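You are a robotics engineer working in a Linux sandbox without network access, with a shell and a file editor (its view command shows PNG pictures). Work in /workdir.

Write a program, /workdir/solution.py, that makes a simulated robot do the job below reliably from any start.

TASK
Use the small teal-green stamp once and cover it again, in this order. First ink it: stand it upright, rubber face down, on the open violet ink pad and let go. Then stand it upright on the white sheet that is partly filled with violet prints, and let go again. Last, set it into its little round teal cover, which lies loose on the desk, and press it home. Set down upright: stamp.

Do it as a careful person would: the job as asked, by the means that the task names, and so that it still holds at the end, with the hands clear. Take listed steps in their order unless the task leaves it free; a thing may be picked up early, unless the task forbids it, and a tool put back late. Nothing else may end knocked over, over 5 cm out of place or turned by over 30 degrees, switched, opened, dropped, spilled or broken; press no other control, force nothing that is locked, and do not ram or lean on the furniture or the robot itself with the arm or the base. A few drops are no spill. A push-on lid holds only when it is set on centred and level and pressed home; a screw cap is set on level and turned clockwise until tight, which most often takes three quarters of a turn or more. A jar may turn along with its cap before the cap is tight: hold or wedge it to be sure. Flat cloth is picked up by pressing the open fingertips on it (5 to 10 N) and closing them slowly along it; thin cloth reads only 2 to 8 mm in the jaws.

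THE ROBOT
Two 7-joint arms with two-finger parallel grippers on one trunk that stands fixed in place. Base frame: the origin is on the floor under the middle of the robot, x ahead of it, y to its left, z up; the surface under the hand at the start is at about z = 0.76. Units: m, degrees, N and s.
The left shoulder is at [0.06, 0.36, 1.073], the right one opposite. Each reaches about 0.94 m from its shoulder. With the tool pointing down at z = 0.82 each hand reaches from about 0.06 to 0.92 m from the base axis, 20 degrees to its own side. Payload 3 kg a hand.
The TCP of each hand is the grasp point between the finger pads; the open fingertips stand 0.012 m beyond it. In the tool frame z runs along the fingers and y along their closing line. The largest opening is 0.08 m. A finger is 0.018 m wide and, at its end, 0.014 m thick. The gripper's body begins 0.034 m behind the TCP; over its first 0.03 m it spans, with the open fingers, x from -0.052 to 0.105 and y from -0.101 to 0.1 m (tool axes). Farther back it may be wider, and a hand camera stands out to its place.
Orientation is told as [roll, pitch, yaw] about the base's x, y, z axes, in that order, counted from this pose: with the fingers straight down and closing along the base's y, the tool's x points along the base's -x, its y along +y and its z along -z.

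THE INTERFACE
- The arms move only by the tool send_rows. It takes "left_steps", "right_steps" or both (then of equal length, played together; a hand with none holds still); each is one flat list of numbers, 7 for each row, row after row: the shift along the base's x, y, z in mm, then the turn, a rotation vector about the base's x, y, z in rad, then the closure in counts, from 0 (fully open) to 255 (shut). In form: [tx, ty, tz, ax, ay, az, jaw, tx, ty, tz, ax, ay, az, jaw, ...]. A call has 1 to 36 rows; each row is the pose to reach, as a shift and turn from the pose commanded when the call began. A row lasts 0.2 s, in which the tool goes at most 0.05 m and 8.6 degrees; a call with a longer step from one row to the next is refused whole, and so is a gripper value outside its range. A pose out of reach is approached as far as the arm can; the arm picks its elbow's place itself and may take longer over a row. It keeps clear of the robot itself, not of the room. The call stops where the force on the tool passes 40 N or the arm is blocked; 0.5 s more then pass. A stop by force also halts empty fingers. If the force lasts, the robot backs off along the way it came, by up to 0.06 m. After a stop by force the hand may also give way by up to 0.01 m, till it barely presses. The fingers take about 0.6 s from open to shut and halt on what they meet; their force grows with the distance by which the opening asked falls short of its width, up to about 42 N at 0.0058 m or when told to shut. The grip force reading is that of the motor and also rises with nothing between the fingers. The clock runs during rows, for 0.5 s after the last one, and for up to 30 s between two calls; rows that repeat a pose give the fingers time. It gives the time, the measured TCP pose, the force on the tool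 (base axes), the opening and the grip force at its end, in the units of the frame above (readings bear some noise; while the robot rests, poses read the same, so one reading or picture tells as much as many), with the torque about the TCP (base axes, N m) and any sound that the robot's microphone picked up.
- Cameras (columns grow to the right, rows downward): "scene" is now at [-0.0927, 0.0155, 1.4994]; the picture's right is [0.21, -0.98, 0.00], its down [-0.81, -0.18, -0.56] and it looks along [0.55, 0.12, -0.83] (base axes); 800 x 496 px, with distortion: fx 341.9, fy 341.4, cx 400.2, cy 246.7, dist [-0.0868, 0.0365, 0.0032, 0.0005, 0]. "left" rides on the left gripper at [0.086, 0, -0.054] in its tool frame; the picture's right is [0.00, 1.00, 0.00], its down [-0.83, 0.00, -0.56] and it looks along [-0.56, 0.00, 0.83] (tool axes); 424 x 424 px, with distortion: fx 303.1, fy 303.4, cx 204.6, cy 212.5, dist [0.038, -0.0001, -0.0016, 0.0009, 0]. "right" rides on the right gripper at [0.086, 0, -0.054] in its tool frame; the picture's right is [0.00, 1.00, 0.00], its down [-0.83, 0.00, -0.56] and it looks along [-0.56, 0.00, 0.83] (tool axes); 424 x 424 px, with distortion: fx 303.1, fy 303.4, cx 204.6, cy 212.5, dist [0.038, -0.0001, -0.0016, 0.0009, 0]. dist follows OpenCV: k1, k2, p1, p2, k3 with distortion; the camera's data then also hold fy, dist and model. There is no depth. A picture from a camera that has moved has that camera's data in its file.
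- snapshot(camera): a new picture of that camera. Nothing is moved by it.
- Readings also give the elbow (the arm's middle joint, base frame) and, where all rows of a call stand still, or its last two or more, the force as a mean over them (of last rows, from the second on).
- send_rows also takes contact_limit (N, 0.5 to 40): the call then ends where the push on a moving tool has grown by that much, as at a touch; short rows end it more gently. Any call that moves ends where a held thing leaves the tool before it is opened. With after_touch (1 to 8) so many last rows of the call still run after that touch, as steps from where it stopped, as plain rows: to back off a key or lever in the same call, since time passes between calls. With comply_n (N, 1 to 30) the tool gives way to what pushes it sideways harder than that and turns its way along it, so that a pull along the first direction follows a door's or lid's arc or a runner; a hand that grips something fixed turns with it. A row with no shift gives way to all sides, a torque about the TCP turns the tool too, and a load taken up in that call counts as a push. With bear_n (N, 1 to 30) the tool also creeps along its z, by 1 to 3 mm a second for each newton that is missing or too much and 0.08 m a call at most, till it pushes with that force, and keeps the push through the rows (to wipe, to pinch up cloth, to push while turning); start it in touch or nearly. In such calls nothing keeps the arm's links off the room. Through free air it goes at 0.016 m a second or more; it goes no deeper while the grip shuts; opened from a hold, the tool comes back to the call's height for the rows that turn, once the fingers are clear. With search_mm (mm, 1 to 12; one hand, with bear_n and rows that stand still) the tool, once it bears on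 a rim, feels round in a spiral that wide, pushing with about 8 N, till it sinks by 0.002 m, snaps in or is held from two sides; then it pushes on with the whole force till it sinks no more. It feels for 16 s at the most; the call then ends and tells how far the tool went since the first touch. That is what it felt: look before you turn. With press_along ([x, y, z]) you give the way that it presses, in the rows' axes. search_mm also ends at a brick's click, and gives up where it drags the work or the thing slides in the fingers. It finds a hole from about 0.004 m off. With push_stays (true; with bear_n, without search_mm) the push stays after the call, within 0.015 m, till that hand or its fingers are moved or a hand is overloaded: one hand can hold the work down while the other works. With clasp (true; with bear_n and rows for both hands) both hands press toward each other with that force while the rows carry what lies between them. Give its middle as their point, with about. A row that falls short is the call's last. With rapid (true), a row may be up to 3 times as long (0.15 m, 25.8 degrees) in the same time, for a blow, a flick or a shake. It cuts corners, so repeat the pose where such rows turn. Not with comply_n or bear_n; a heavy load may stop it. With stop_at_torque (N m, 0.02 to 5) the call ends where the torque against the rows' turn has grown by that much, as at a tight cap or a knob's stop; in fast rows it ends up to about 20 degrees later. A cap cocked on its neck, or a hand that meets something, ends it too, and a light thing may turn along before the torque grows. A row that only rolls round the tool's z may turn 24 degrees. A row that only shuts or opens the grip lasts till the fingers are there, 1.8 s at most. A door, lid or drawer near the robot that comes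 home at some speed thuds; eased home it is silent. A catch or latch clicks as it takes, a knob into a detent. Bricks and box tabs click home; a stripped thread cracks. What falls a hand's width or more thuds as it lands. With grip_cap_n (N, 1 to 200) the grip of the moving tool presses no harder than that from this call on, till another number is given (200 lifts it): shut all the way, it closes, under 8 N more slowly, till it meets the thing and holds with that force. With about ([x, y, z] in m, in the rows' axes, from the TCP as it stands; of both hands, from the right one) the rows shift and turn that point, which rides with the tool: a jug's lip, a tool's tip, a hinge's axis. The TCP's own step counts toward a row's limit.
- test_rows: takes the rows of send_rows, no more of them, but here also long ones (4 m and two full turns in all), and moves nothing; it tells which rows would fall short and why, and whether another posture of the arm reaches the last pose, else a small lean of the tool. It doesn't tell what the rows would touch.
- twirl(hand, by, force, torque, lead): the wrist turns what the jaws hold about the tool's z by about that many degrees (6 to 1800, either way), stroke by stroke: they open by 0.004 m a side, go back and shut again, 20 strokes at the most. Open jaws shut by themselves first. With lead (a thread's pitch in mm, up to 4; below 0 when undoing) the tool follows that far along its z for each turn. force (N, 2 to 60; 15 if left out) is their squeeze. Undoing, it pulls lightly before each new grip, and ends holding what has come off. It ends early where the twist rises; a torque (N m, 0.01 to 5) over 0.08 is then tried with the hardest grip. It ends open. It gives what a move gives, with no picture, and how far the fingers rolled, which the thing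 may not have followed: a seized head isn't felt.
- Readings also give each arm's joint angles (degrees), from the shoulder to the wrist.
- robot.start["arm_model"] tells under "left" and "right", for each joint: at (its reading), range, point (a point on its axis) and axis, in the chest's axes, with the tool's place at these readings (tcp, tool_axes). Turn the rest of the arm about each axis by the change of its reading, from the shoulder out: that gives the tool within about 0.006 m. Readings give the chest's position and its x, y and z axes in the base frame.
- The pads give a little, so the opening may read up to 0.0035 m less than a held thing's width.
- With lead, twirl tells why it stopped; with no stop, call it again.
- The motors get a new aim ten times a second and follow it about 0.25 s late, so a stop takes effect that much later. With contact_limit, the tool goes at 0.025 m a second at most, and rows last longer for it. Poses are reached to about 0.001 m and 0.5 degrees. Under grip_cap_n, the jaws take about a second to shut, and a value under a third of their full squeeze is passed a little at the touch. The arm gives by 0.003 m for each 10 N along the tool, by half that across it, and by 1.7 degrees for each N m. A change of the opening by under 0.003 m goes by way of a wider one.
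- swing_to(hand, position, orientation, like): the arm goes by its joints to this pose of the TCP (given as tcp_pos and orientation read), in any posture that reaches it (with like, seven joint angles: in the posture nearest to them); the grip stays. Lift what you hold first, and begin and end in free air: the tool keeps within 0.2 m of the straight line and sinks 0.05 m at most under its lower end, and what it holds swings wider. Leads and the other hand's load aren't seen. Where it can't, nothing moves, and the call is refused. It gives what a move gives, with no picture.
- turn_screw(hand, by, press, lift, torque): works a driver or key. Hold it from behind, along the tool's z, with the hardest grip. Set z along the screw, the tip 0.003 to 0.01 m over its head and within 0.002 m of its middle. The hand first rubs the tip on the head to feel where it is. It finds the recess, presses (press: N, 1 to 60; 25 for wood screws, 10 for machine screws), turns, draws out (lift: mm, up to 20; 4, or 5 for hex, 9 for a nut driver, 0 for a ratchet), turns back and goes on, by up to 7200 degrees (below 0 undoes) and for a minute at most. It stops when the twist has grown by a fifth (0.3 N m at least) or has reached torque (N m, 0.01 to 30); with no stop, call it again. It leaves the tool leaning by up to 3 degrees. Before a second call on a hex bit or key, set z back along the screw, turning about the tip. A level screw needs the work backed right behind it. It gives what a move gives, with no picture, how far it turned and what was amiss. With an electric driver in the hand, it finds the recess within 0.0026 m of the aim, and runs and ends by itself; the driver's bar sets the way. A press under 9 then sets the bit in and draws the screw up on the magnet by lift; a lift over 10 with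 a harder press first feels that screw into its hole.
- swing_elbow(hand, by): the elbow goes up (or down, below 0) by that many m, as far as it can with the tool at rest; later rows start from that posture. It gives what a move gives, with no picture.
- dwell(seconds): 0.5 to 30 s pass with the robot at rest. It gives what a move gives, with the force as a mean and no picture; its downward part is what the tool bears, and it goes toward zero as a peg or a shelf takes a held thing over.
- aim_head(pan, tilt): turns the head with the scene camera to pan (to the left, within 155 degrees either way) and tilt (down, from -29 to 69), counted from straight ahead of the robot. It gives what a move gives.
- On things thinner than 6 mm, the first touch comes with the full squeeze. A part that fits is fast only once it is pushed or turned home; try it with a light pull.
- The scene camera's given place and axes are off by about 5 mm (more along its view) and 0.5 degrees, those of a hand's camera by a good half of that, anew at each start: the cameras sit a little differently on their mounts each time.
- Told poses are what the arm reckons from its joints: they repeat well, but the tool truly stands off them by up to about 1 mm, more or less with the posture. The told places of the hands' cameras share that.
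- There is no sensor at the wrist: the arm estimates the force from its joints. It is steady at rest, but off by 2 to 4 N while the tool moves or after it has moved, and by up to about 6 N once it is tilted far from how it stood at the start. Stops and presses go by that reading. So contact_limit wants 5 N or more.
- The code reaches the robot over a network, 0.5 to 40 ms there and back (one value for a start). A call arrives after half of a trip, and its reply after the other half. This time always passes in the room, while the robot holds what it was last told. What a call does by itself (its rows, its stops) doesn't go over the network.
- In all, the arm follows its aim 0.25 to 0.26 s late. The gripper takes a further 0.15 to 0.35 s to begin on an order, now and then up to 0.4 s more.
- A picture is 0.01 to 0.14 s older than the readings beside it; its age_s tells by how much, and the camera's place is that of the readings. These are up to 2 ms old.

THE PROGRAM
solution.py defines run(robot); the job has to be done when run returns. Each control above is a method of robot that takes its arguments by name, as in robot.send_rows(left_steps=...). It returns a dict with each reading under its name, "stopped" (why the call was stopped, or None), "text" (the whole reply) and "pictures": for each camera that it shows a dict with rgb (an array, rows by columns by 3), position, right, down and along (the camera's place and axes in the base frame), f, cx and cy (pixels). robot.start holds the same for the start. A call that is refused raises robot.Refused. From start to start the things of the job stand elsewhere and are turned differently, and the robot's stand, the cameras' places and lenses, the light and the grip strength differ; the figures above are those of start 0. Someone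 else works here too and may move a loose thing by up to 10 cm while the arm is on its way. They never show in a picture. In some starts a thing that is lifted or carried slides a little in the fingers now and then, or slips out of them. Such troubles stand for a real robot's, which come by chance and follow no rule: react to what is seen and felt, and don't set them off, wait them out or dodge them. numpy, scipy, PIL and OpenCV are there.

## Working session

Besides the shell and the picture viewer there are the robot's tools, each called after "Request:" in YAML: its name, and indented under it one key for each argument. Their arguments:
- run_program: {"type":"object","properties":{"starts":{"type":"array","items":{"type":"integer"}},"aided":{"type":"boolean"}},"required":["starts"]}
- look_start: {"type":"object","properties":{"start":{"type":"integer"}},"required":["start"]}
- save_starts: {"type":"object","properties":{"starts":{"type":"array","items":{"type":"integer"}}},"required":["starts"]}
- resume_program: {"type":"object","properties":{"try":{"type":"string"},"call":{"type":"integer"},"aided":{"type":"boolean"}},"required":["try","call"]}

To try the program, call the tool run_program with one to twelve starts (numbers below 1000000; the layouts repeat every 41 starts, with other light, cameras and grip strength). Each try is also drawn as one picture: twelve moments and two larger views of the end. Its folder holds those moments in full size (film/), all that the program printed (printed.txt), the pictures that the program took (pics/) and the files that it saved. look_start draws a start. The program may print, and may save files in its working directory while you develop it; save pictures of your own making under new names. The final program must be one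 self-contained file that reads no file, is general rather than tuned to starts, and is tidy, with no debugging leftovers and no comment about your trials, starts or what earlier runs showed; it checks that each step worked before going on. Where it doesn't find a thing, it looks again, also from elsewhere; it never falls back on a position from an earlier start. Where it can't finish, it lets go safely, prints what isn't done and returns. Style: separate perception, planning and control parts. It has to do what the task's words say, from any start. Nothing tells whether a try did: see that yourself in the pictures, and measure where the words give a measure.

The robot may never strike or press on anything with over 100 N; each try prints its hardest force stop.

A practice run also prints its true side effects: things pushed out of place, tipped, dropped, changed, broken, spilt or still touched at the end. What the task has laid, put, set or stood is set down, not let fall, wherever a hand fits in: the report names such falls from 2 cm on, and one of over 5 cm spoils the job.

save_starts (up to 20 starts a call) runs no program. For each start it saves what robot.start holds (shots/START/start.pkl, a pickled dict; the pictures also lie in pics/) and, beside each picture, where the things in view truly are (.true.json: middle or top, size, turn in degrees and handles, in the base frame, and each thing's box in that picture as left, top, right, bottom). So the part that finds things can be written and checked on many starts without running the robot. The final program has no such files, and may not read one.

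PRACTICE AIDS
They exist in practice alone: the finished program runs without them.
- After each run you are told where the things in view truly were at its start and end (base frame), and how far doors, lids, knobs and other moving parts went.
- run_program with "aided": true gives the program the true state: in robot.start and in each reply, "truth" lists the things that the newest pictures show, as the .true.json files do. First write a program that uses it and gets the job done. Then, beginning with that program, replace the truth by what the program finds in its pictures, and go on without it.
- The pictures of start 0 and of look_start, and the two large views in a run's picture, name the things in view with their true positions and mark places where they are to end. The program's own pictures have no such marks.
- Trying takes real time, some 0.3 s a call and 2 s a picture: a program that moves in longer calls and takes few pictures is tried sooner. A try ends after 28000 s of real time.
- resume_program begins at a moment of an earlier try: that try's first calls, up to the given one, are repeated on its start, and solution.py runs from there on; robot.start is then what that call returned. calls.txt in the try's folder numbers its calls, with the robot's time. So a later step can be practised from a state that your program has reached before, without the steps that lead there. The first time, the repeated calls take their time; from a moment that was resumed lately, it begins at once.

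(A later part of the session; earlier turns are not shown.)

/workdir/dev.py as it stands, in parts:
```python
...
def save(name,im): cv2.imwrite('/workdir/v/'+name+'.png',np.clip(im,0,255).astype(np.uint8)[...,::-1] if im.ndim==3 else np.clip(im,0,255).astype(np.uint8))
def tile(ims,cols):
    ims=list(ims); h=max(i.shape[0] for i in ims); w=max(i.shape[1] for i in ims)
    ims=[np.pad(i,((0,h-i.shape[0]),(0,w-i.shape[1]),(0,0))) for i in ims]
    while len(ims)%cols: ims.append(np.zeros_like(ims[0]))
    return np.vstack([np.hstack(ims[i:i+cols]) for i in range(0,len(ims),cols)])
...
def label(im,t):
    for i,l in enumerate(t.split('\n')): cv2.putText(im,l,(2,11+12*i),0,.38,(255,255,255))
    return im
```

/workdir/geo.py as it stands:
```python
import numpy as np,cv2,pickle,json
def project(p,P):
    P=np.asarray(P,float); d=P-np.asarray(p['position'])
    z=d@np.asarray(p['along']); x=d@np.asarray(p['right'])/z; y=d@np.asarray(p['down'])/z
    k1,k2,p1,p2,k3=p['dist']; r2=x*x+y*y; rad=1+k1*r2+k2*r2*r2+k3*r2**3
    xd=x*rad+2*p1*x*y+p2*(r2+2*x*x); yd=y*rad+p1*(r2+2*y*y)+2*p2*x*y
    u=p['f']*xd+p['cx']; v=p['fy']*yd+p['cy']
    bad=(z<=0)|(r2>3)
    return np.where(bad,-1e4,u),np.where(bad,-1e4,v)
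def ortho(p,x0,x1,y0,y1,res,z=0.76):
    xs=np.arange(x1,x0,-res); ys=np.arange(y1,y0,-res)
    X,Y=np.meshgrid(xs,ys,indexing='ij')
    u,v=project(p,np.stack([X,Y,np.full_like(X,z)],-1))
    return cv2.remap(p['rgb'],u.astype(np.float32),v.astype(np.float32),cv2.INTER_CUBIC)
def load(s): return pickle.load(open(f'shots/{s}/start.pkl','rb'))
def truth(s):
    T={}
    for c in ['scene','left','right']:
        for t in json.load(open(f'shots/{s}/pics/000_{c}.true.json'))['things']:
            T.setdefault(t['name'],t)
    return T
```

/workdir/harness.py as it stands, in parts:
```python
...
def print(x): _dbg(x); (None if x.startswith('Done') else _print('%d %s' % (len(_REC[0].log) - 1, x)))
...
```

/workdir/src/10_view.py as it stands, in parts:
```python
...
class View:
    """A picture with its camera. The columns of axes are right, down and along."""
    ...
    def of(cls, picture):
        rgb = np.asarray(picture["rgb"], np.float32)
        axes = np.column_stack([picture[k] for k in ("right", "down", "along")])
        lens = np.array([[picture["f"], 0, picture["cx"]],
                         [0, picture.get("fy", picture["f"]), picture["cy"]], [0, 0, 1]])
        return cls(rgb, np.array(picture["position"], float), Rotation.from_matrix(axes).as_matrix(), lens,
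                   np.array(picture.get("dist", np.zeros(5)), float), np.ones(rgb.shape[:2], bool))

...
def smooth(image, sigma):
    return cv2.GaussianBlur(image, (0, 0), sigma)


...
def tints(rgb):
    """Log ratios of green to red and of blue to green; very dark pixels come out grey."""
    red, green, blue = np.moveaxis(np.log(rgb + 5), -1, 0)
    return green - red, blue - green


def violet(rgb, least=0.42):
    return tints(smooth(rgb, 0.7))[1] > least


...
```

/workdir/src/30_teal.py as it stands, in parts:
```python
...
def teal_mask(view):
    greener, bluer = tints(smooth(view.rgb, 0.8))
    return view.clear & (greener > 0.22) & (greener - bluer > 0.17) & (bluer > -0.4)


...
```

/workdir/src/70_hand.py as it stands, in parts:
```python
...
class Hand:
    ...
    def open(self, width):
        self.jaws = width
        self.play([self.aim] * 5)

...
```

Request:
run_program:
  starts: [212,213,214,215,216,217,218,219,220,221,222,223]

```text
start 212: the program ran to its end; ended at 152 s after 80 calls; force stops 0; side effects: none; picture: runs/052_start212/film.png
truly, at the start (base frame, m): teal smile stamp middle [0.516, 0.324, 0.78], turned -50.0 degrees; violet ink pad middle [0.486, 0.199, 0.766], turned -113.0 degrees; half stamped sheet middle [0.623, -0.141, 0.76], its own corners [[0.463, -0.055, 0.76], [0.489, -0.264, 0.76], [0.784, -0.227, 0.76], [0.758, -0.019, 0.761]], 100% lying open; cover of the teal stamp middle [0.767, 0.014, 0.763], turned 80.0 degrees; lid of the violet ink pad middle [0.7, 0.25, 0.766], turned -90.0 degrees; pink wink stamp middle [0.638, -0.015, 0.782], turned -50.0 degrees; cover of the pink stamp middle [0.638, -0.015, 0.763], turned -50.0 degrees; cream heart stamp middle [0.671, -0.009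, 0.782], turned -100.0 degrees; cover of the cream stamp middle [0.671, -0.009, 0.763], turned -100.0 degrees
truly, at the end (base frame, m): teal smile stamp middle [0.767, 0.013, 0.782], turned -81.0 degrees; violet ink pad middle [0.486, 0.199, 0.766], turned -113.0 degrees; half stamped sheet middle [0.618, -0.14, 0.76], its own corners [[0.458, -0.053, 0.76], [0.483, -0.262, 0.76], [0.778, -0.227, 0.76], [0.753, -0.018, 0.761]], 100% lying open; cover of the teal stamp middle [0.767, 0.013, 0.763], turned 80.0 degrees; lid of the red ink pad middle [0.54, -0.68, 0.77], turned -86.0 degrees; red ink pad middle [0.54, -0.678, 0.766], turned -86.0 degrees; lid of the violet ink pad middle [0.7, 0.25, 0.766], turned -90.0 degrees
Done: look over the desk.
Done: ink the stamp.
Done: stamp the sheet.
Done: cover the stamp.

start 213: the program ran to its end; ended at 167 s after 90 calls; force stops 0; side effects: none; picture: runs/052_start213/film.png
truly, at the start (base frame, m): teal smile stamp middle [0.57, 0.293, 0.78], turned -10.0 degrees; violet ink pad middle [0.513, 0.052, 0.766], turned 28.0 degrees; half stamped sheet middle [0.623, -0.141, 0.76], its own corners [[0.463, -0.055, 0.76], [0.489, -0.264, 0.76], [0.784, -0.227, 0.76], [0.758, -0.019, 0.761]], 100% lying open; cover of the teal stamp middle [0.829, 0.278, 0.763], turned 172.0 degrees; lid of the violet ink pad middle [0.7, 0.25, 0.766], turned -90.0 degrees; pink wink stamp middle [0.638, -0.015, 0.782], turned -50.0 degrees; cover of the pink stamp middle [0.638, -0.015, 0.763], turned -50.0 degrees; cream heart stamp middle [0.671, -0.009, 0.782], turned -100.0 degrees
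truly, at the end (base frame, m): teal smile stamp middle [0.829, 0.279, 0.782], turned 15.0 degrees; violet ink pad middle [0.513, 0.051, 0.766], turned 28.0 degrees; half stamped sheet middle [0.623, -0.141, 0.76], its own corners [[0.463, -0.055, 0.76], [0.489, -0.263, 0.76], [0.783, -0.227, 0.76], [0.758, -0.019, 0.761]], 100% lying open; cover of the teal stamp middle [0.829, 0.279, 0.763], turned 172.0 degrees; lid of the red ink pad middle [0.54, -0.68, 0.77], turned -86.0 degrees; red ink pad middle [0.54, -0.678, 0.766], turned -86.0 degrees; lid of the violet ink pad middle [0.7, 0.25, 0.766], turned -90.0 degrees
Done: look over the desk.
Trying to ink the stamp: the stamp is not where it was.
Done: ink the stamp.
Done: stamp the sheet.
Done: cover the stamp.

start 214: the program ran to its end; ended at 149 s after 77 calls; force stops 0; side effects: none; picture: runs/052_start214/film.png
truly, at the start (base frame, m): teal smile stamp middle [0.719, 0.168, 0.78], turned -99.0 degrees; violet ink pad middle [0.609, 0.058, 0.766], turned -158.0 degrees; half stamped sheet middle [0.723, -0.141, 0.76], its own corners [[0.563, -0.055, 0.76], [0.589, -0.264, 0.76], [0.884, -0.227, 0.76], [0.858, -0.019, 0.761]], 100% lying open; cover of the teal stamp middle [0.893, 0.134, 0.763], turned -135.0 degrees; pink wink stamp middle [0.738, -0.015, 0.782], turned -50.0 degrees; lid of the violet ink pad middle [0.8, 0.25, 0.766], turned -90.0 degrees; cover of the pink stamp middle [0.738, -0.015, 0.763], turned -50.0 degrees; cream heart stamp middle [0.771, -0.009, 0.782], turned -100.0 degrees; cover of the cream stamp middle [0.771, -0.009, 0.763], turned -100.0 degrees
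truly, at the end (base frame, m): teal smile stamp middle [0.893, 0.134, 0.782], turned -111.0 degrees; violet ink pad middle [0.609, 0.058, 0.766], turned -158.0 degrees; half stamped sheet middle [0.724, -0.141, 0.76], its own corners [[0.564, -0.054, 0.76], [0.588, -0.262, 0.76], [0.883, -0.227, 0.76], [0.859, -0.019, 0.761]], 100% lying open; cover of the teal stamp middle [0.893, 0.134, 0.763], turned -135.0 degrees; lid of the red ink pad middle [0.64, -0.68, 0.77], turned -86.0 degrees; red ink pad middle [0.64, -0.678, 0.766], turned -86.0 degrees
Done: look over the desk.
Done: ink the stamp.
Done: stamp the sheet.
Done: cover the stamp.

start 215: the program ran to its end; ended at 186 s after 96 calls; force stops 0; side effects: none; picture: runs/052_start215/film.png
truly, at the start (base frame, m): teal smile stamp middle [0.788, 0.086, 0.78], turned 163.0 degrees; violet ink pad middle [0.694, 0.049, 0.766], turned 99.0 degrees; half stamped sheet middle [0.623, -0.191, 0.76], its own corners [[0.463, -0.105, 0.76], [0.489, -0.314, 0.76], [0.784, -0.277, 0.76], [0.758, -0.069, 0.761]], 100% lying open; cover of the teal stamp middle [0.862, 0.072, 0.763], turned 97.0 degrees; pink wink stamp middle [0.638, -0.065, 0.782], turned -50.0 degrees; cream heart stamp middle [0.671, -0.059, 0.782], turned -100.0 degrees; lid of the violet ink pad middle [0.7, 0.2, 0.766], turned -90.0 degrees; cover of the pink stamp middle [0.638, -0.065, 0.763], turned -50.0 degrees; cover of the cream stamp middle [0.671, -0.059, 0.763], turned -100.0 degrees
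truly, at the end (base frame, m): teal smile stamp middle [0.862, 0.072, 0.782], turned 109.0 degrees; violet ink pad middle [0.696, 0.049, 0.766], turned 99.0 degrees; half stamped sheet middle [0.62, -0.188, 0.76], its own corners [[0.462, -0.098, 0.76], [0.482, -0.307, 0.76], [0.778, -0.279, 0.76], [0.758, -0.07, 0.761]], 100% lying open; cover of the teal stamp middle [0.862, 0.072, 0.763], turned 97.0 degrees; lid of the red ink pad middle [0.54, -0.73, 0.77], turned -86.0 degrees; red ink pad middle [0.54, -0.728, 0.766], turned -86.0 degrees; lid of the violet ink pad middle [0.7, 0.2, 0.766], turned -90.0 degrees
Done: look over the desk.
Done: ink the stamp.
Trying to stamp the sheet: the left arm was stopped in row 10 (left hand): the held thing left the tool; the commanded pose is now the measured one.
Done: stamp the sheet.
Done: cover the stamp.

start 216: the program ran to its end; ended at 167 s after 85 calls; force stops 0; side effects: none; picture: runs/052_start216/film.png
truly, at the start (base frame, m): teal smile stamp middle [0.612, 0.335, 0.78], turned 21.0 degrees; violet ink pad middle [0.574, 0.009, 0.766], turned 118.0 degrees; half stamped sheet middle [0.673, -0.191, 0.76], its own corners [[0.513, -0.105, 0.76], [0.539, -0.314, 0.76], [0.834, -0.277, 0.76], [0.808, -0.069, 0.761]], 100% lying open; cover of the teal stamp middle [0.825, 0.033, 0.763], turned 26.0 degrees; pink wink stamp middle [0.688, -0.065, 0.782], turned -50.0 degrees; cover of the pink stamp middle [0.688, -0.065, 0.763], turned -50.0 degrees; cream heart stamp middle [0.721, -0.059, 0.782], turned -100.0 degrees; cover of the cream stamp middle [0.721, -0.059, 0.763], turned -100.0 degrees; lid of the violet ink pad middle [0.75, 0.2, 0.766], turned -90.0 degrees
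truly, at the end (base frame, m): teal smile stamp middle [0.825, 0.033, 0.782], turned -56.0 degrees; violet ink pad middle [0.574, 0.009, 0.766], turned 118.0 degrees; half stamped sheet middle [0.67, -0.188, 0.76], its own corners [[0.513, -0.097, 0.76], [0.532, -0.306, 0.76], [0.827, -0.279, 0.76], [0.808, -0.07, 0.761]], 100% lying open; cover of the teal stamp middle [0.825, 0.033, 0.763], turned 26.0 degrees; lid of the red ink pad middle [0.59, -0.73, 0.77], turned -86.0 degrees; red ink pad middle [0.59, -0.728, 0.766], turned -86.0 degrees
Done: look over the desk.
Trying to ink the stamp: the stamp is not where it was.
Done: ink the stamp.
Done: stamp the sheet.
Done: cover the stamp.

start 217: the program ran to its end; ended at 533 s after 261 calls; force stops 0; side effects: none; picture: runs/052_start217/film.png
truly, at the start (base frame, m): teal smile stamp middle [0.595, 0.288, 0.78], turned 89.0 degrees; violet ink pad middle [0.703, 0.155, 0.766], turned 85.0 degrees; half stamped sheet middle [0.623, -0.141, 0.76], its own corners [[0.463, -0.055, 0.76], [0.489, -0.264, 0.76], [0.784, -0.227, 0.76], [0.758, -0.019, 0.761]], 100% lying open; cover of the teal stamp middle [0.56, 0.228, 0.763], turned -86.0 degrees; pink wink stamp middle [0.638, -0.015, 0.782], turned -50.0 degrees; cover of the pink stamp middle [0.638, -0.015, 0.763], turned -50.0 degrees; cream heart stamp middle [0.671, -0.009, 0.782], turned -100.0 degrees; cover of the cream stamp middle [0.671, -0.009, 0.763], turned -100.0 degrees; lid of the violet ink pad middle [0.7, 0.25, 0.766], turned -90.0 degrees
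truly, at the end (base frame, m): teal smile stamp middle [0.56, 0.228, 0.782], turned -65.0 degrees; violet ink pad middle [0.703, 0.155, 0.766], turned 85.0 degrees; half stamped sheet middle [0.618, -0.142, 0.76], its own corners [[0.457, -0.057, 0.76], [0.484, -0.265, 0.76], [0.778, -0.227, 0.76], [0.752, -0.019, 0.761]], 100% lying open; cover of the teal stamp middle [0.56, 0.228, 0.763], turned -86.0 degrees; lid of the red ink pad middle [0.54, -0.68, 0.77], turned -86.0 degrees; red ink pad middle [0.54, -0.678, 0.766], turned -86.0 degrees; lid of the violet ink pad middle [0.696, 0.249, 0.766], turned -90.0 degrees
Done: look over the desk.
Trying to ink the stamp: the left arm was stopped in row 10 (left hand): the held thing left the tool; the commanded pose is now the measured one.
Trying to ink the stamp: the left arm was stopped in row 13 (left hand): the held thing left the tool; the commanded pose is now the measured one.
Trying to ink the stamp: the left arm was stopped in row 14 (left hand): the held thing left the tool; the commanded pose is now the measured one.
Trying to ink the stamp: the left arm was stopped in row 1 (left hand): the held thing left the tool; the commanded pose is now the measured one.
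Done: ink the stamp.
Trying to stamp the sheet: the left arm was stopped in row 20 (left hand): the held thing left the tool; the commanded pose is now the measured one.
Trying to stamp the sheet: the left arm was stopped in row 4 (left hand): the held thing left the tool; the commanded pose is now the measured one.
Trying to stamp the sheet: the left arm was stopped in row 8 (left hand): the held thing left the tool; the commanded pose is now the measured one.
Done: stamp the sheet.
Trying to cover the stamp: the left arm was stopped in row 20 (left hand): the held thing left the tool; the commanded pose is now the measured one.
Done: cover the stamp.

start 218: the program ran to its end; ended at 166 s after 88 calls; force stops 0; side effects: none; picture: runs/052_start218/film.png
truly, at the start (base frame, m): teal smile stamp middle [0.552, 0.303, 0.78], turned 54.0 degrees; violet ink pad middle [0.532, 0.035, 0.766], turned 75.0 degrees; half stamped sheet middle [0.623, -0.141, 0.76], its own corners [[0.463, -0.055, 0.76], [0.489, -0.264, 0.76], [0.784, -0.227, 0.76], [0.758, -0.019, 0.761]], 100% lying open; cover of the teal stamp middle [0.879, 0.15, 0.763], turned 162.0 degrees; pink wink stamp middle [0.638, -0.015, 0.782], turned -50.0 degrees; cream heart stamp middle [0.671, -0.009, 0.782], turned -100.0 degrees; cover of the pink stamp middle [0.638, -0.015, 0.763], turned -50.0 degrees; cover of the cream stamp middle [0.671, -0.009, 0.763], turned -100.0 degrees; lid of the violet ink pad middle [0.7, 0.25, 0.766], turned -90.0 degrees
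truly, at the end (base frame, m): teal smile stamp middle [0.88, 0.15, 0.782], turned 44.0 degrees; violet ink pad middle [0.533, 0.035, 0.766], turned 75.0 degrees; half stamped sheet middle [0.62, -0.138, 0.76], its own corners [[0.462, -0.049, 0.76], [0.484, -0.258, 0.76], [0.779, -0.226, 0.76], [0.757, -0.018, 0.761]], 100% lying open; cover of the teal stamp middle [0.88, 0.15, 0.763], turned 162.0 degrees; lid of the red ink pad middle [0.54, -0.68, 0.77], turned -86.0 degrees; red ink pad middle [0.54, -0.678, 0.766], turned -86.0 degrees; lid of the violet ink pad middle [0.7, 0.25, 0.766], turned -90.0 degrees
Done: look over the desk.
Trying to ink the stamp: the stamp is not where it was.
Done: ink the stamp.
Done: stamp the sheet.
Done: cover the stamp.

start 219: the program ran to its end; ended at 160 s after 78 calls; force stops 0; side effects: none; picture: runs/052_start219/film.png
truly, at the start (base frame, m): teal smile stamp middle [0.66, 0.29, 0.78], turned -26.0 degrees; violet ink pad middle [0.546, 0.146, 0.766], turned -133.0 degrees; half stamped sheet middle [0.673, -0.141, 0.76], its own corners [[0.513, -0.055, 0.76], [0.539, -0.264, 0.76], [0.834, -0.227, 0.76], [0.808, -0.019, 0.761]], 100% lying open; cover of the teal stamp middle [0.889, 0.222, 0.763], turned -163.0 degrees; lid of the violet ink pad middle [0.75, 0.25, 0.766], turned -90.0 degrees; pink wink stamp middle [0.688, -0.015, 0.782], turned -50.0 degrees; cream heart stamp middle [0.721, -0.009, 0.782], turned -100.0 degrees; cover of the pink stamp middle [0.688, -0.015, 0.763], turned -50.0 degrees; cover of the cream stamp middle [0.721, -0.009, 0.763], turned -100.0 degrees
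truly, at the end (base frame, m): teal smile stamp middle [0.889, 0.221, 0.782], turned 32.0 degrees; violet ink pad middle [0.546, 0.146, 0.766], turned -133.0 degrees; half stamped sheet middle [0.668, -0.154, 0.76], its own corners [[0.505, -0.075, 0.76], [0.539, -0.282, 0.76], [0.832, -0.233, 0.76], [0.798, -0.026, 0.761]], 100% lying open; cover of the teal stamp middle [0.889, 0.221, 0.763], turned -163.0 degrees; lid of the red ink pad middle [0.59, -0.68, 0.77], turned -86.0 degrees; red ink pad middle [0.59, -0.678, 0.766], turned -86.0 degrees
Done: look over the desk.
Done: ink the stamp.
Done: stamp the sheet.
Done: cover the stamp.

start 220: the program ran to its end; ended at 246 s after 130 calls; force stops 0; side effects: none; picture: runs/052_start220/film.png
truly, at the start (base frame, m): teal smile stamp middle [0.835, 0.232, 0.78], turned 11.0 degrees; violet ink pad middle [0.522, 0.245, 0.766], turned 168.0 degrees; half stamped sheet middle [0.673, -0.091, 0.76], its own corners [[0.513, -0.005, 0.76], [0.539, -0.214, 0.76], [0.834, -0.177, 0.76], [0.808, 0.031, 0.761]], 100% lying open; cover of the teal stamp middle [0.576, 0.06, 0.763], turned 33.0 degrees; pink wink stamp middle [0.688, 0.035, 0.782], turned -50.0 degrees; cover of the pink stamp middle [0.688, 0.035, 0.763], turned -50.0 degrees; cream heart stamp middle [0.721, 0.041, 0.782], turned -100.0 degrees; lid of the violet ink pad middle [0.75, 0.3, 0.766], turned -90.0 degrees; cover of the cream stamp middle [0.721, 0.041, 0.763], turned -100.0 degrees
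truly, at the end (base frame, m): teal smile stamp middle [0.576, 0.06, 0.782], turned 10.0 degrees; violet ink pad middle [0.523, 0.245, 0.766], turned 168.0 degrees; half stamped sheet middle [0.672, -0.089, 0.76], its own corners [[0.513, 0.0, 0.76], [0.535, -0.208, 0.76], [0.83, -0.178, 0.76], [0.809, 0.031, 0.761]], 100% lying open; cover of the teal stamp middle [0.576, 0.06, 0.763], turned 33.0 degrees; lid of the red ink pad middle [0.59, -0.63, 0.77], turned -86.0 degrees; red ink pad middle [0.59, -0.628, 0.766], turned -86.0 degrees; lid of the green ink pad middle [0.585, -0.75, 0.77], turned -93.0 degrees
Done: look over the desk.
Done: ink the stamp.
Trying to stamp the sheet: the left arm was stopped in row 18 (left hand): the held thing left the tool; the commanded pose is now the measured one.
Trying to stamp the sheet: the left arm was stopped in row 6 (left hand): the held thing left the tool; the commanded pose is now the measured one.
Done: stamp the sheet.
Trying to cover the stamp: the left arm was stopped in row 19 (left hand): the held thing left the tool; the commanded pose is now the measured one.
Done: cover the stamp.

start 221: the program ran to its end; ended at 166 s after 88 calls; force stops 0; side effects: none; picture: runs/052_start221/film.png
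truly, at the start (base frame, m): teal smile stamp middle [0.813, 0.143, 0.78], turned 16.0 degrees; violet ink pad middle [0.57, 0.292, 0.766], turned -37.0 degrees; half stamped sheet middle [0.623, -0.141, 0.76], its own corners [[0.463, -0.055, 0.76], [0.489, -0.264, 0.76], [0.784, -0.227, 0.76], [0.758, -0.019, 0.761]], 100% lying open; cover of the teal stamp middle [0.82, -0.071, 0.763], turned 112.0 degrees; pink wink stamp middle [0.638, -0.015, 0.782], turned -50.0 degrees; lid of the violet ink pad middle [0.7, 0.25, 0.766], turned -90.0 degrees; cover of the pink stamp middle [0.638, -0.015, 0.763], turned -50.0 degrees; cream heart stamp middle [0.671, -0.009, 0.782], turned -100.0 degrees; cover of the cream stamp middle [0.671, -0.009, 0.763], turned -100.0 degrees
truly, at the end (base frame, m): teal smile stamp middle [0.82, -0.071, 0.782], turned -46.0 degrees; violet ink pad middle [0.57, 0.291, 0.766], turned -37.0 degrees; half stamped sheet middle [0.621, -0.139, 0.76], its own corners [[0.461, -0.052, 0.76], [0.485, -0.26, 0.76], [0.78, -0.226, 0.76], [0.756, -0.017, 0.761]], 100% lying open; cover of the teal stamp middle [0.82, -0.071, 0.763], turned 112.0 degrees; lid of the red ink pad middle [0.54, -0.68, 0.77], turned -86.0 degrees; red ink pad middle [0.54, -0.678, 0.766], turned -86.0 degrees; lid of the violet ink pad middle [0.7, 0.25, 0.766], turned -90.0 degrees
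Done: look over the desk.
Trying to ink the stamp: the stamp is not where it was.
Done: ink the stamp.
Done: stamp the sheet.
Done: cover the stamp.

start 222: the program ran to its end; ended at 221 s after 112 calls; force stops 0; side effects: none; picture: runs/052_start222/film.png
truly, at the start (base frame, m): teal smile stamp middle [0.591, 0.332, 0.78], turned -90.0 degrees; violet ink pad middle [0.489, 0.193, 0.766], turned 52.0 degrees; half stamped sheet middle [0.623, -0.141, 0.76], its own corners [[0.463, -0.055, 0.76], [0.489, -0.264, 0.76], [0.784, -0.227, 0.76], [0.758, -0.019, 0.761]], 100% lying open; cover of the teal stamp middle [0.59, 0.173, 0.763], turned -72.0 degrees; pink wink stamp middle [0.638, -0.015, 0.782], turned -50.0 degrees; cover of the pink stamp middle [0.638, -0.015, 0.763], turned -50.0 degrees; cream heart stamp middle [0.671, -0.009, 0.782], turned -100.0 degrees; cover of the cream stamp middle [0.671, -0.009, 0.763], turned -100.0 degrees
truly, at the end (base frame, m): teal smile stamp middle [0.59, 0.173, 0.782], turned 58.0 degrees; violet ink pad middle [0.49, 0.193, 0.766], turned 52.0 degrees; half stamped sheet middle [0.621, -0.137, 0.76], its own corners [[0.464, -0.046, 0.76], [0.483, -0.255, 0.76], [0.779, -0.228, 0.76], [0.76, -0.019, 0.761]], 100% lying open; cover of the teal stamp middle [0.59, 0.173, 0.763], turned -72.0 degrees; lid of the red ink pad middle [0.54, -0.68, 0.77], turned -86.0 degrees; red ink pad middle [0.54, -0.678, 0.766], turned -86.0 degrees; lid of the violet ink pad middle [0.7, 0.25, 0.766], turned -90.0 degrees
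Done: look over the desk.
Done: ink the stamp.
Trying to stamp the sheet: the left arm was stopped in row 12 (left hand): the held thing left the tool; the commanded pose is now the measured one.
Done: stamp the sheet.
Done: cover the stamp.

start 223: the program ran to its end; ended at 160 s after 84 calls; force stops 0; side effects: none; picture: runs/052_start223/film.png
truly, at the start (base frame, m): teal smile stamp middle [0.757, 0.329, 0.78], turned -55.0 degrees; violet ink pad middle [0.564, 0.219, 0.766], turned 122.0 degrees; half stamped sheet middle [0.623, -0.141, 0.76], its own corners [[0.463, -0.055, 0.76], [0.489, -0.264, 0.76], [0.784, -0.227, 0.76], [0.758, -0.019, 0.761]], 100% lying open; cover of the teal stamp middle [0.856, 0.078, 0.763], turned -153.0 degrees; pink wink stamp middle [0.638, -0.015, 0.782], turned -50.0 degrees; cover of the pink stamp middle [0.638, -0.015, 0.763], turned -50.0 degrees; cream heart stamp middle [0.671, -0.009, 0.782], turned -100.0 degrees; lid of the violet ink pad middle [0.7, 0.25, 0.766], turned -90.0 degrees; cover of the cream stamp middle [0.671, -0.009, 0.763], turned -100.0 degrees
truly, at the end (base frame, m): teal smile stamp middle [0.854, 0.078, 0.782], turned -100.0 degrees; violet ink pad middle [0.564, 0.219, 0.766], turned 122.0 degrees; half stamped sheet middle [0.609, -0.135, 0.76], its own corners [[0.454, -0.039, 0.76], [0.467, -0.249, 0.76], [0.763, -0.231, 0.76], [0.751, -0.022, 0.761]], 100% lying open; cover of the teal stamp middle [0.854, 0.078, 0.763], turned -154.0 degrees; lid of the red ink pad middle [0.54, -0.68, 0.77], turned -86.0 degrees; red ink pad middle [0.54, -0.678, 0.766], turned -86.0 degrees; lid of the violet ink pad middle [0.7, 0.25, 0.766], turned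 -90.0 degrees
Done: look over the desk.
Done: ink the stamp.
Done: stamp the sheet.
Done: cover the stamp.
```

View /workdir/runs/052_start217/film.png

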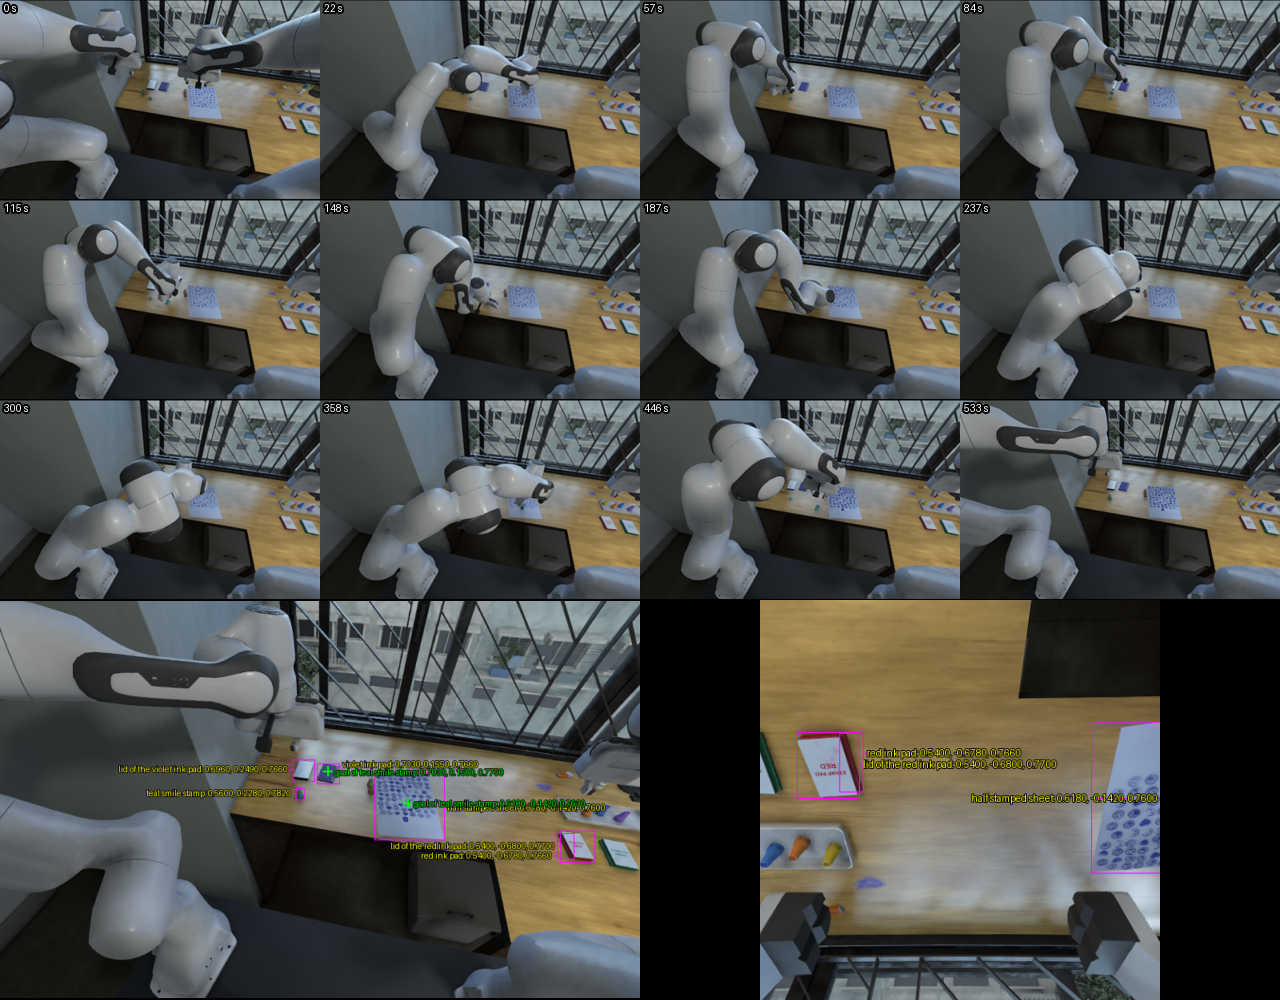

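View /workdir/runs/052_start219/film.png

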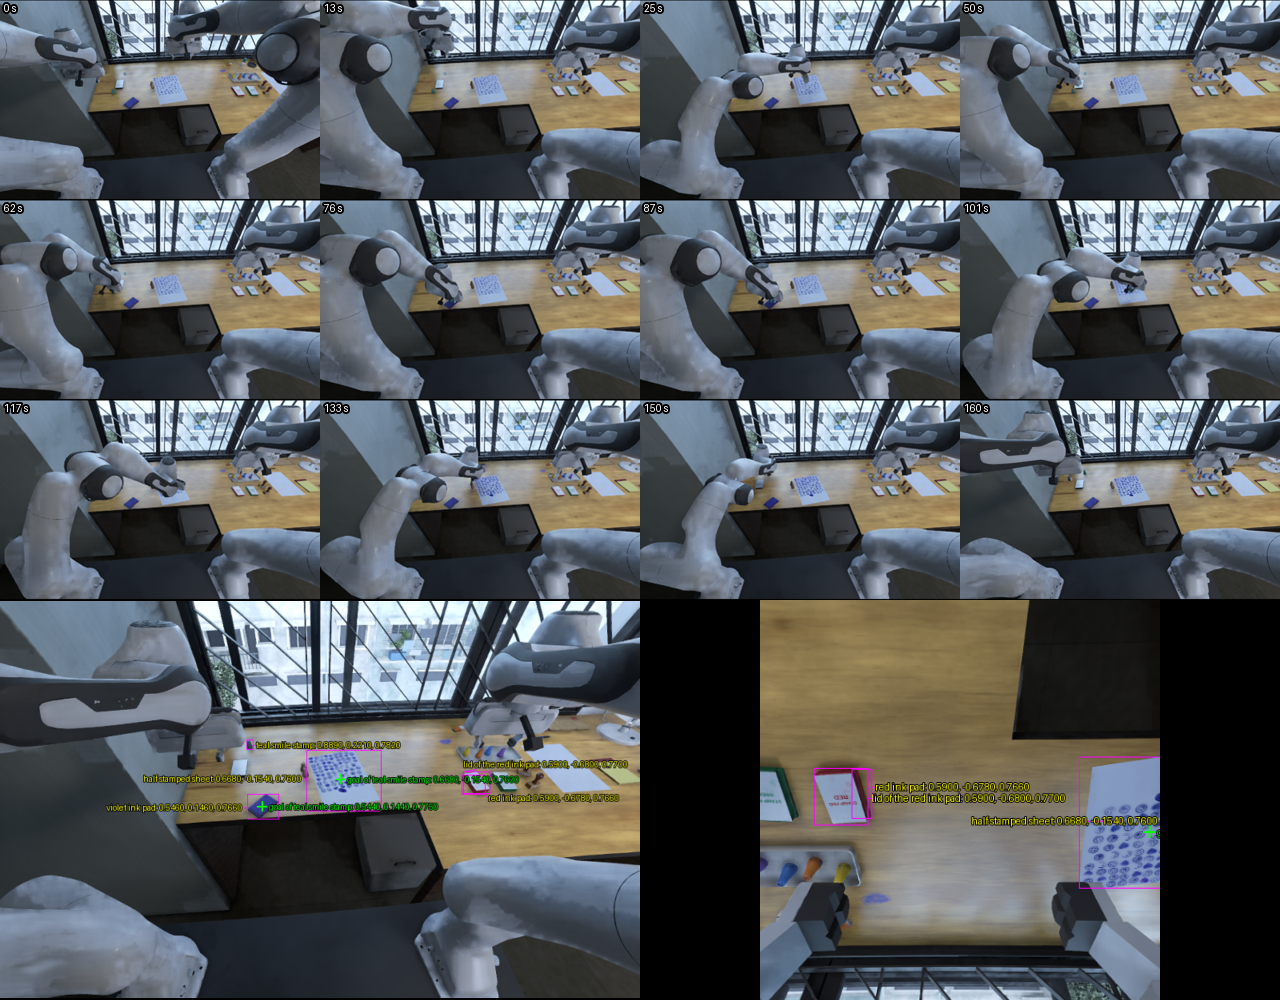

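```bash
cd /workdir && python3 - <<'EOF'
import json,glob
f=sorted(glob.glob('shots/0/**/*.true.json',recursive=True)+glob.glob('shots/0/*.true.json'))[0]; d=json.load(open(f)); print(f, list(d) if isinstance(d,dict) else type(d))
for k,v in (d.items() if isinstance(d,dict) else []):
    if k!='things': print(k,str(v)[:600])
for t in (d['things'] if isinstance(d,dict) else d):
    if 'sheet' in t['name'] or 'goal' in t['name']: print(t)
EOF
ls runs/052_start219/pics | tr '\n' ' '; python3 - <<'EOF'
import glob,cv2,numpy as np,os,json
rows=[]
for s in (212,214,219,223):
    fs=sorted(glob.glob(f'/workdir/runs/052_start{s}/pics/*_left.png'),key=lambda f:int(os.path.basename(f).split('_')[0]))
    P=[np.array(json.load(open(f[:-3]+'json'))['position']) for f in fs]
    print(s,[(os.path.basename(f)[:3],round(p[2]-.76,3)) for f,p in zip(fs,P)][-15:])
EOF
```

```text
shots/0/pics/000_left.true.json ['time_s', 'things']
time_s 0.0
{'name': 'half stamped sheet', 'centre': [0.623, -0.191, 0.76], 'corners': [[0.784, -0.277, 0.76], [0.758, -0.069, 0.761], [0.463, -0.105, 0.76], [0.489, -0.314, 0.76]], 'top_z': 0.761, 'own_corners': [[0.463, -0.105, 0.76], [0.489, -0.314, 0.76], [0.784, -0.277, 0.76], [0.758, -0.069, 0.761]], 'lies_open': 1.0, 'box': [-16, 230, 29, 299]}
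000_left.json 000_left.png 000_right.json 000_right.png 000_scene.json 000_scene.png 006_left.json 006_left.png 009_left.json 009_left.png 011_left.json 011_left.png 013_left.json 013_left.png 016_left.json 016_left.png 018_left.json 018_left.png 021_left.json 021_left.png 023_left.json 023_left.png 026_left.json 026_left.png 029_left.json 029_left.png 033_left.json 033_left.png 038_left.json 038_left.png 042_left.json 042_left.png 048_left.json 048_left.png 051_left.json 051_left.png 055_left.json 055_left.png 062_left.json 062_left.png 065_left.json 065_left.png 071_left.json 071_left.png 074_left.json 074_left.png 077_left.json 077_left.png 085_left.json 085_left.png 089_left.json 089_left.png 096_left.json 096_left.png 212 [('033', np.float64(0.085)), ('038', np.float64(0.115)), ('042', np.float64(0.102)), ('048', np.float64(0.152)), ('051', np.float64(0.152)), ('055', np.float64(0.096)), ('062', np.float64(0.116)), ('065', np.float64(0.089)), ('071', np.float64(0.139)), ('074', np.float64(0.14)), ('077', np.float64(0.084)), ('084', np.float64(0.116)), ('088', np.float64(0.096)), ('091', np.float64(0.095)), ('098', np.float64(0.141))]
214 [('029', np.float64(0.139)), ('033', np.float64(0.084)), ('038', np.float64(0.115)), ('042', np.float64(0.103)), ('048', np.float64(0.153)), ('051', np.float64(0.151)), ('055', np.float64(0.097)), ('062', np.float64(0.115)), ('065', np.float64(0.089)), ('071', np.float64(0.14)), ('074', np.float64(0.098)), ('077', np.float64(0.043)), ('084', np.float64(0.075)), ('088', np.float64(0.055)), ('095', np.float64(0.101))]
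219 [('029', np.float64(0.139)), ('033', np.float64(0.085)), ('038', np.float64(0.115)), ('042', np.float64(0.1)), ('048', np.float64(0.152)), ('051', np.float64(0.152)), ('055', np.float64(0.097)), ('062', np.float64(0.115)), ('065', np.float64(0.09)), ('071', np.float64(0.14)), ('074', np.float64(0.11)), ('077', np.float64(0.055)), ('085', np.float64(0.086)), ('089', np.float64(0.066)), ('096', np.float64(0.112))]
223 [('040', np.float64(0.087)), ('043', np.float64(0.072)), ('049', np.float64(0.122)), ('052', np.float64(0.152)), ('056', np.float64(0.097)), ('063', np.float64(0.115)), ('066', np.float64(0.09)), ('072', np.float64(0.139)), ('075', np.float64(0.111)), ('078', np.float64(0.055)), ('085', np.float64(0.086)), ('089', np.float64(0.066)), ('092', np.float64(0.069)), ('096', np.float64(0.066)), ('103', np.float64(0.112))]
```

```bash
cd /workdir && cat > conf.py <<'EOF'
import sys
from dev import *
ims=[]
for d in sorted(glob.glob('runs/'+sys.argv[1]+'_start*')):
    fs=sorted(glob.glob(d+'/pics/*_left.png')+glob.glob(d+'/pics/*_right.png'),key=lambda f:int(os.path.basename(f).split('_')[0]))[2:]
    pad=sheet=None
    for f in fs:
        p=json.load(open(f[:-3]+'json')); p['rgb']=cv2.imread(f)[...,::-1].copy(); v=View.of(p); z=v.position[2]-.76
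        if not 0.09<z<0.19: continue
        t=teal_mask(v)[110:300,150:260]
        if not 150<t.sum()<3000: continue
        r,c=np.array(ndimage.center_of_mass(t)).astype(int)+[110,150]
        ring=np.zeros(v.clear.shape,np.uint8); cv2.circle(ring,(int(c),int(r)-10),42,1,6); ring=ring>0
        g,b=tints(smooth(v.rgb,.8)); crop=v.rgb[max(r-100,0):max(r-100,0)+190,c-95:c+95]
        if pad is None and violet(v.rgb)[ring].mean()>0.7: pad=(f,crop)
        elif pad is not None and sheet is None and ((b>-0.05)&(b<0.42))[ring].mean()>0.8: sheet=(f,crop)
    last=cv2.imread(fs[-1])[...,::-1].astype(np.float32)[90:280,110:300]
    for x in (pad,sheet,(fs[-1],last)):
        ims.append(label(np.zeros((190,190,3),np.float32) if x is None else x[1].copy()*1.25,d[-3:]+' '+(os.path.basename(x[0])[:3] if x else '')))
save('a',tile(ims,6))
EOF
python3 conf.py 052
```

```text
(no output)
```

View /workdir/v/a.png

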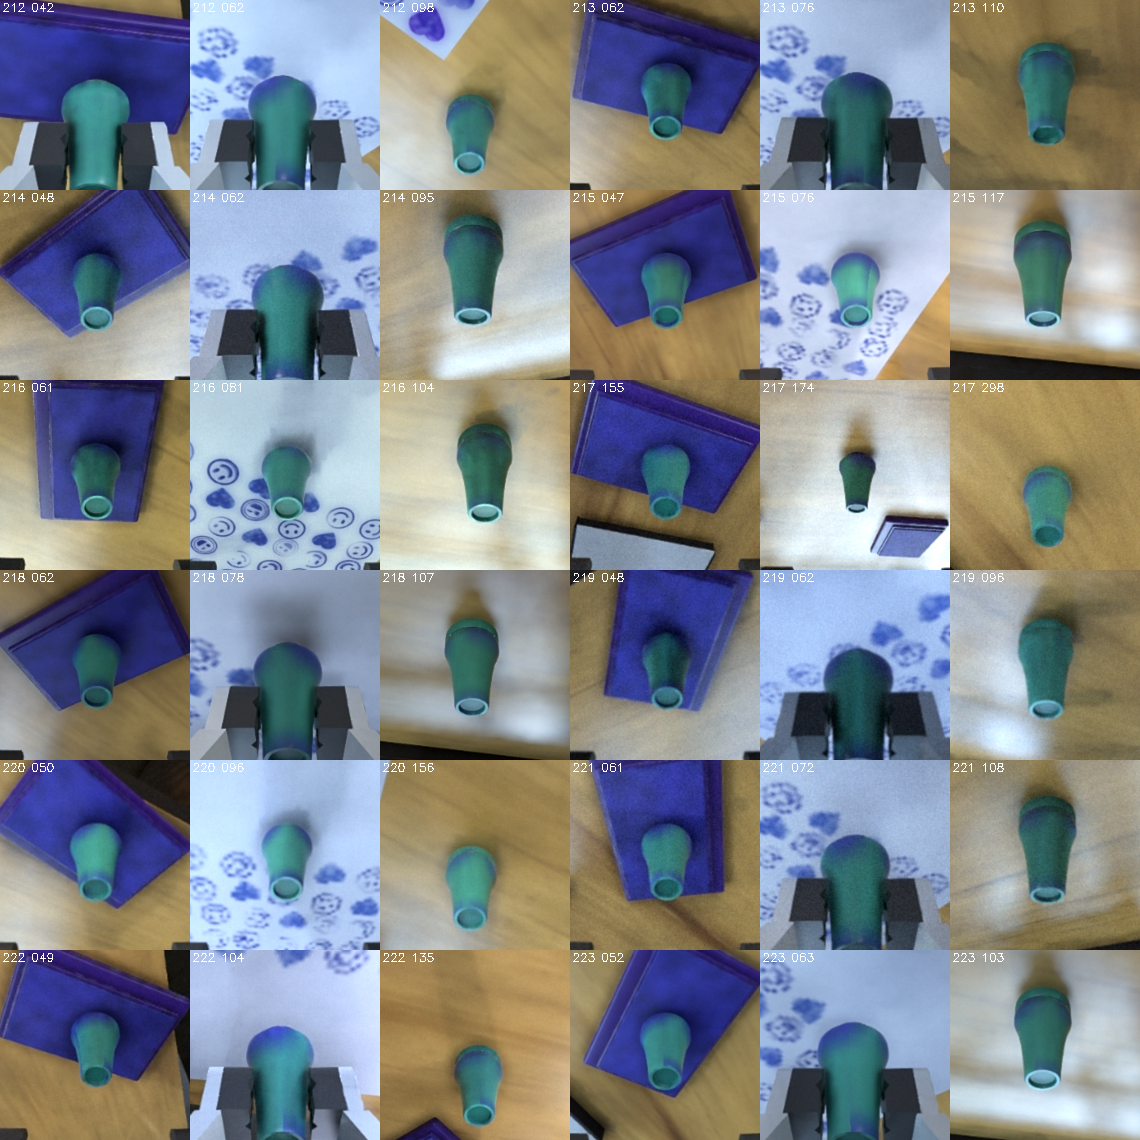

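```bash
cd /workdir && sed -i 's/if not 0.09<z<0.19: continue/if not 0.12<z<0.19: continue/; s/((b>-0.05)&(b<0.42))\[ring\].mean()>0.8/((b>-0.05)\&(b<0.6))[ring].mean()>0.8 and (b>0.2)[50:374,50:374].mean()>0.03 and (v.rgb[300:340,170:240].mean()>90)/' conf.py && python3 conf.py 052 && python3 -c "
import cv2; im=cv2.imread('v/a.png'); cv2.imwrite('v/a.png',cv2.resize(im,None,fx=.8,fy=.8,interpolation=cv2.INTER_AREA))"
```

```text
(no output)
```

View /workdir/v/a.png

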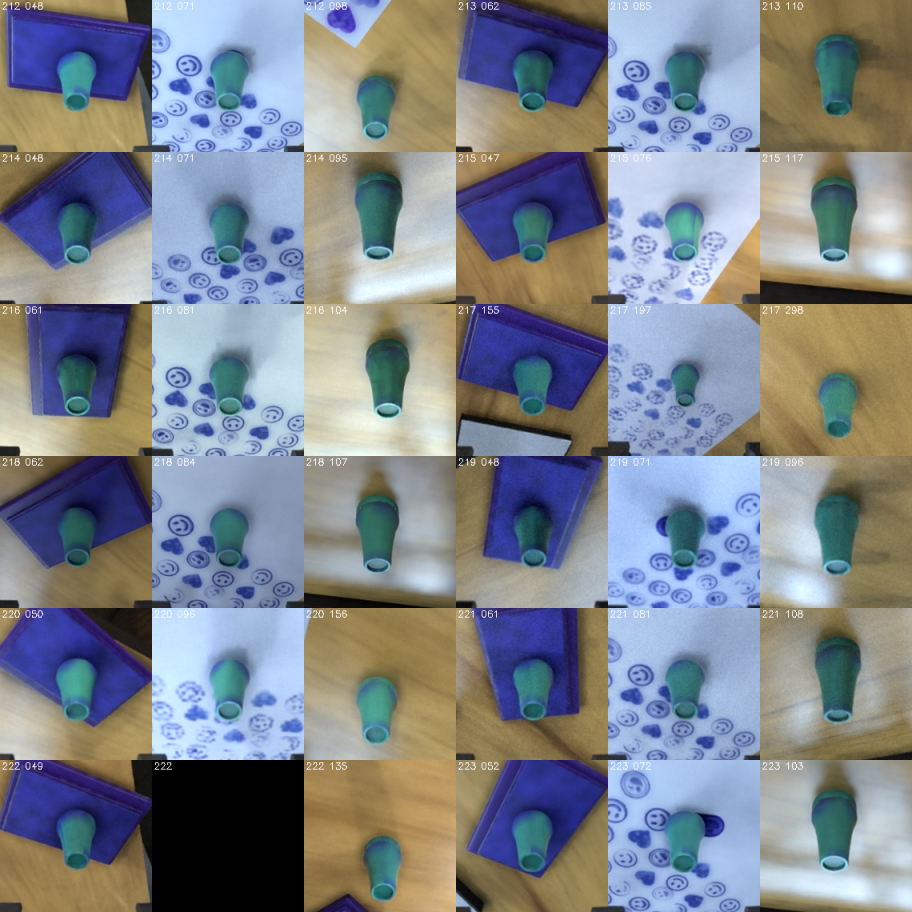

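```bash
cd /workdir && python3 - <<'EOF'
import glob,os,cv2,numpy as np
fs=[f for f in sorted(glob.glob('runs/052_start222/pics/*_left.png')) if 104<=int(os.path.basename(f)[:3])<=117]
print(fs); cv2.imwrite('v/a.png',np.hstack([cv2.resize(cv2.imread(f),(212,212),interpolation=cv2.INTER_AREA) for f in fs]))
EOF
cmp solution.py final_v3.py
```

```text
['runs/052_start222/pics/104_left.png', 'runs/052_start222/pics/108_left.png', 'runs/052_start222/pics/113_left.png', 'runs/052_start222/pics/116_left.png']
```

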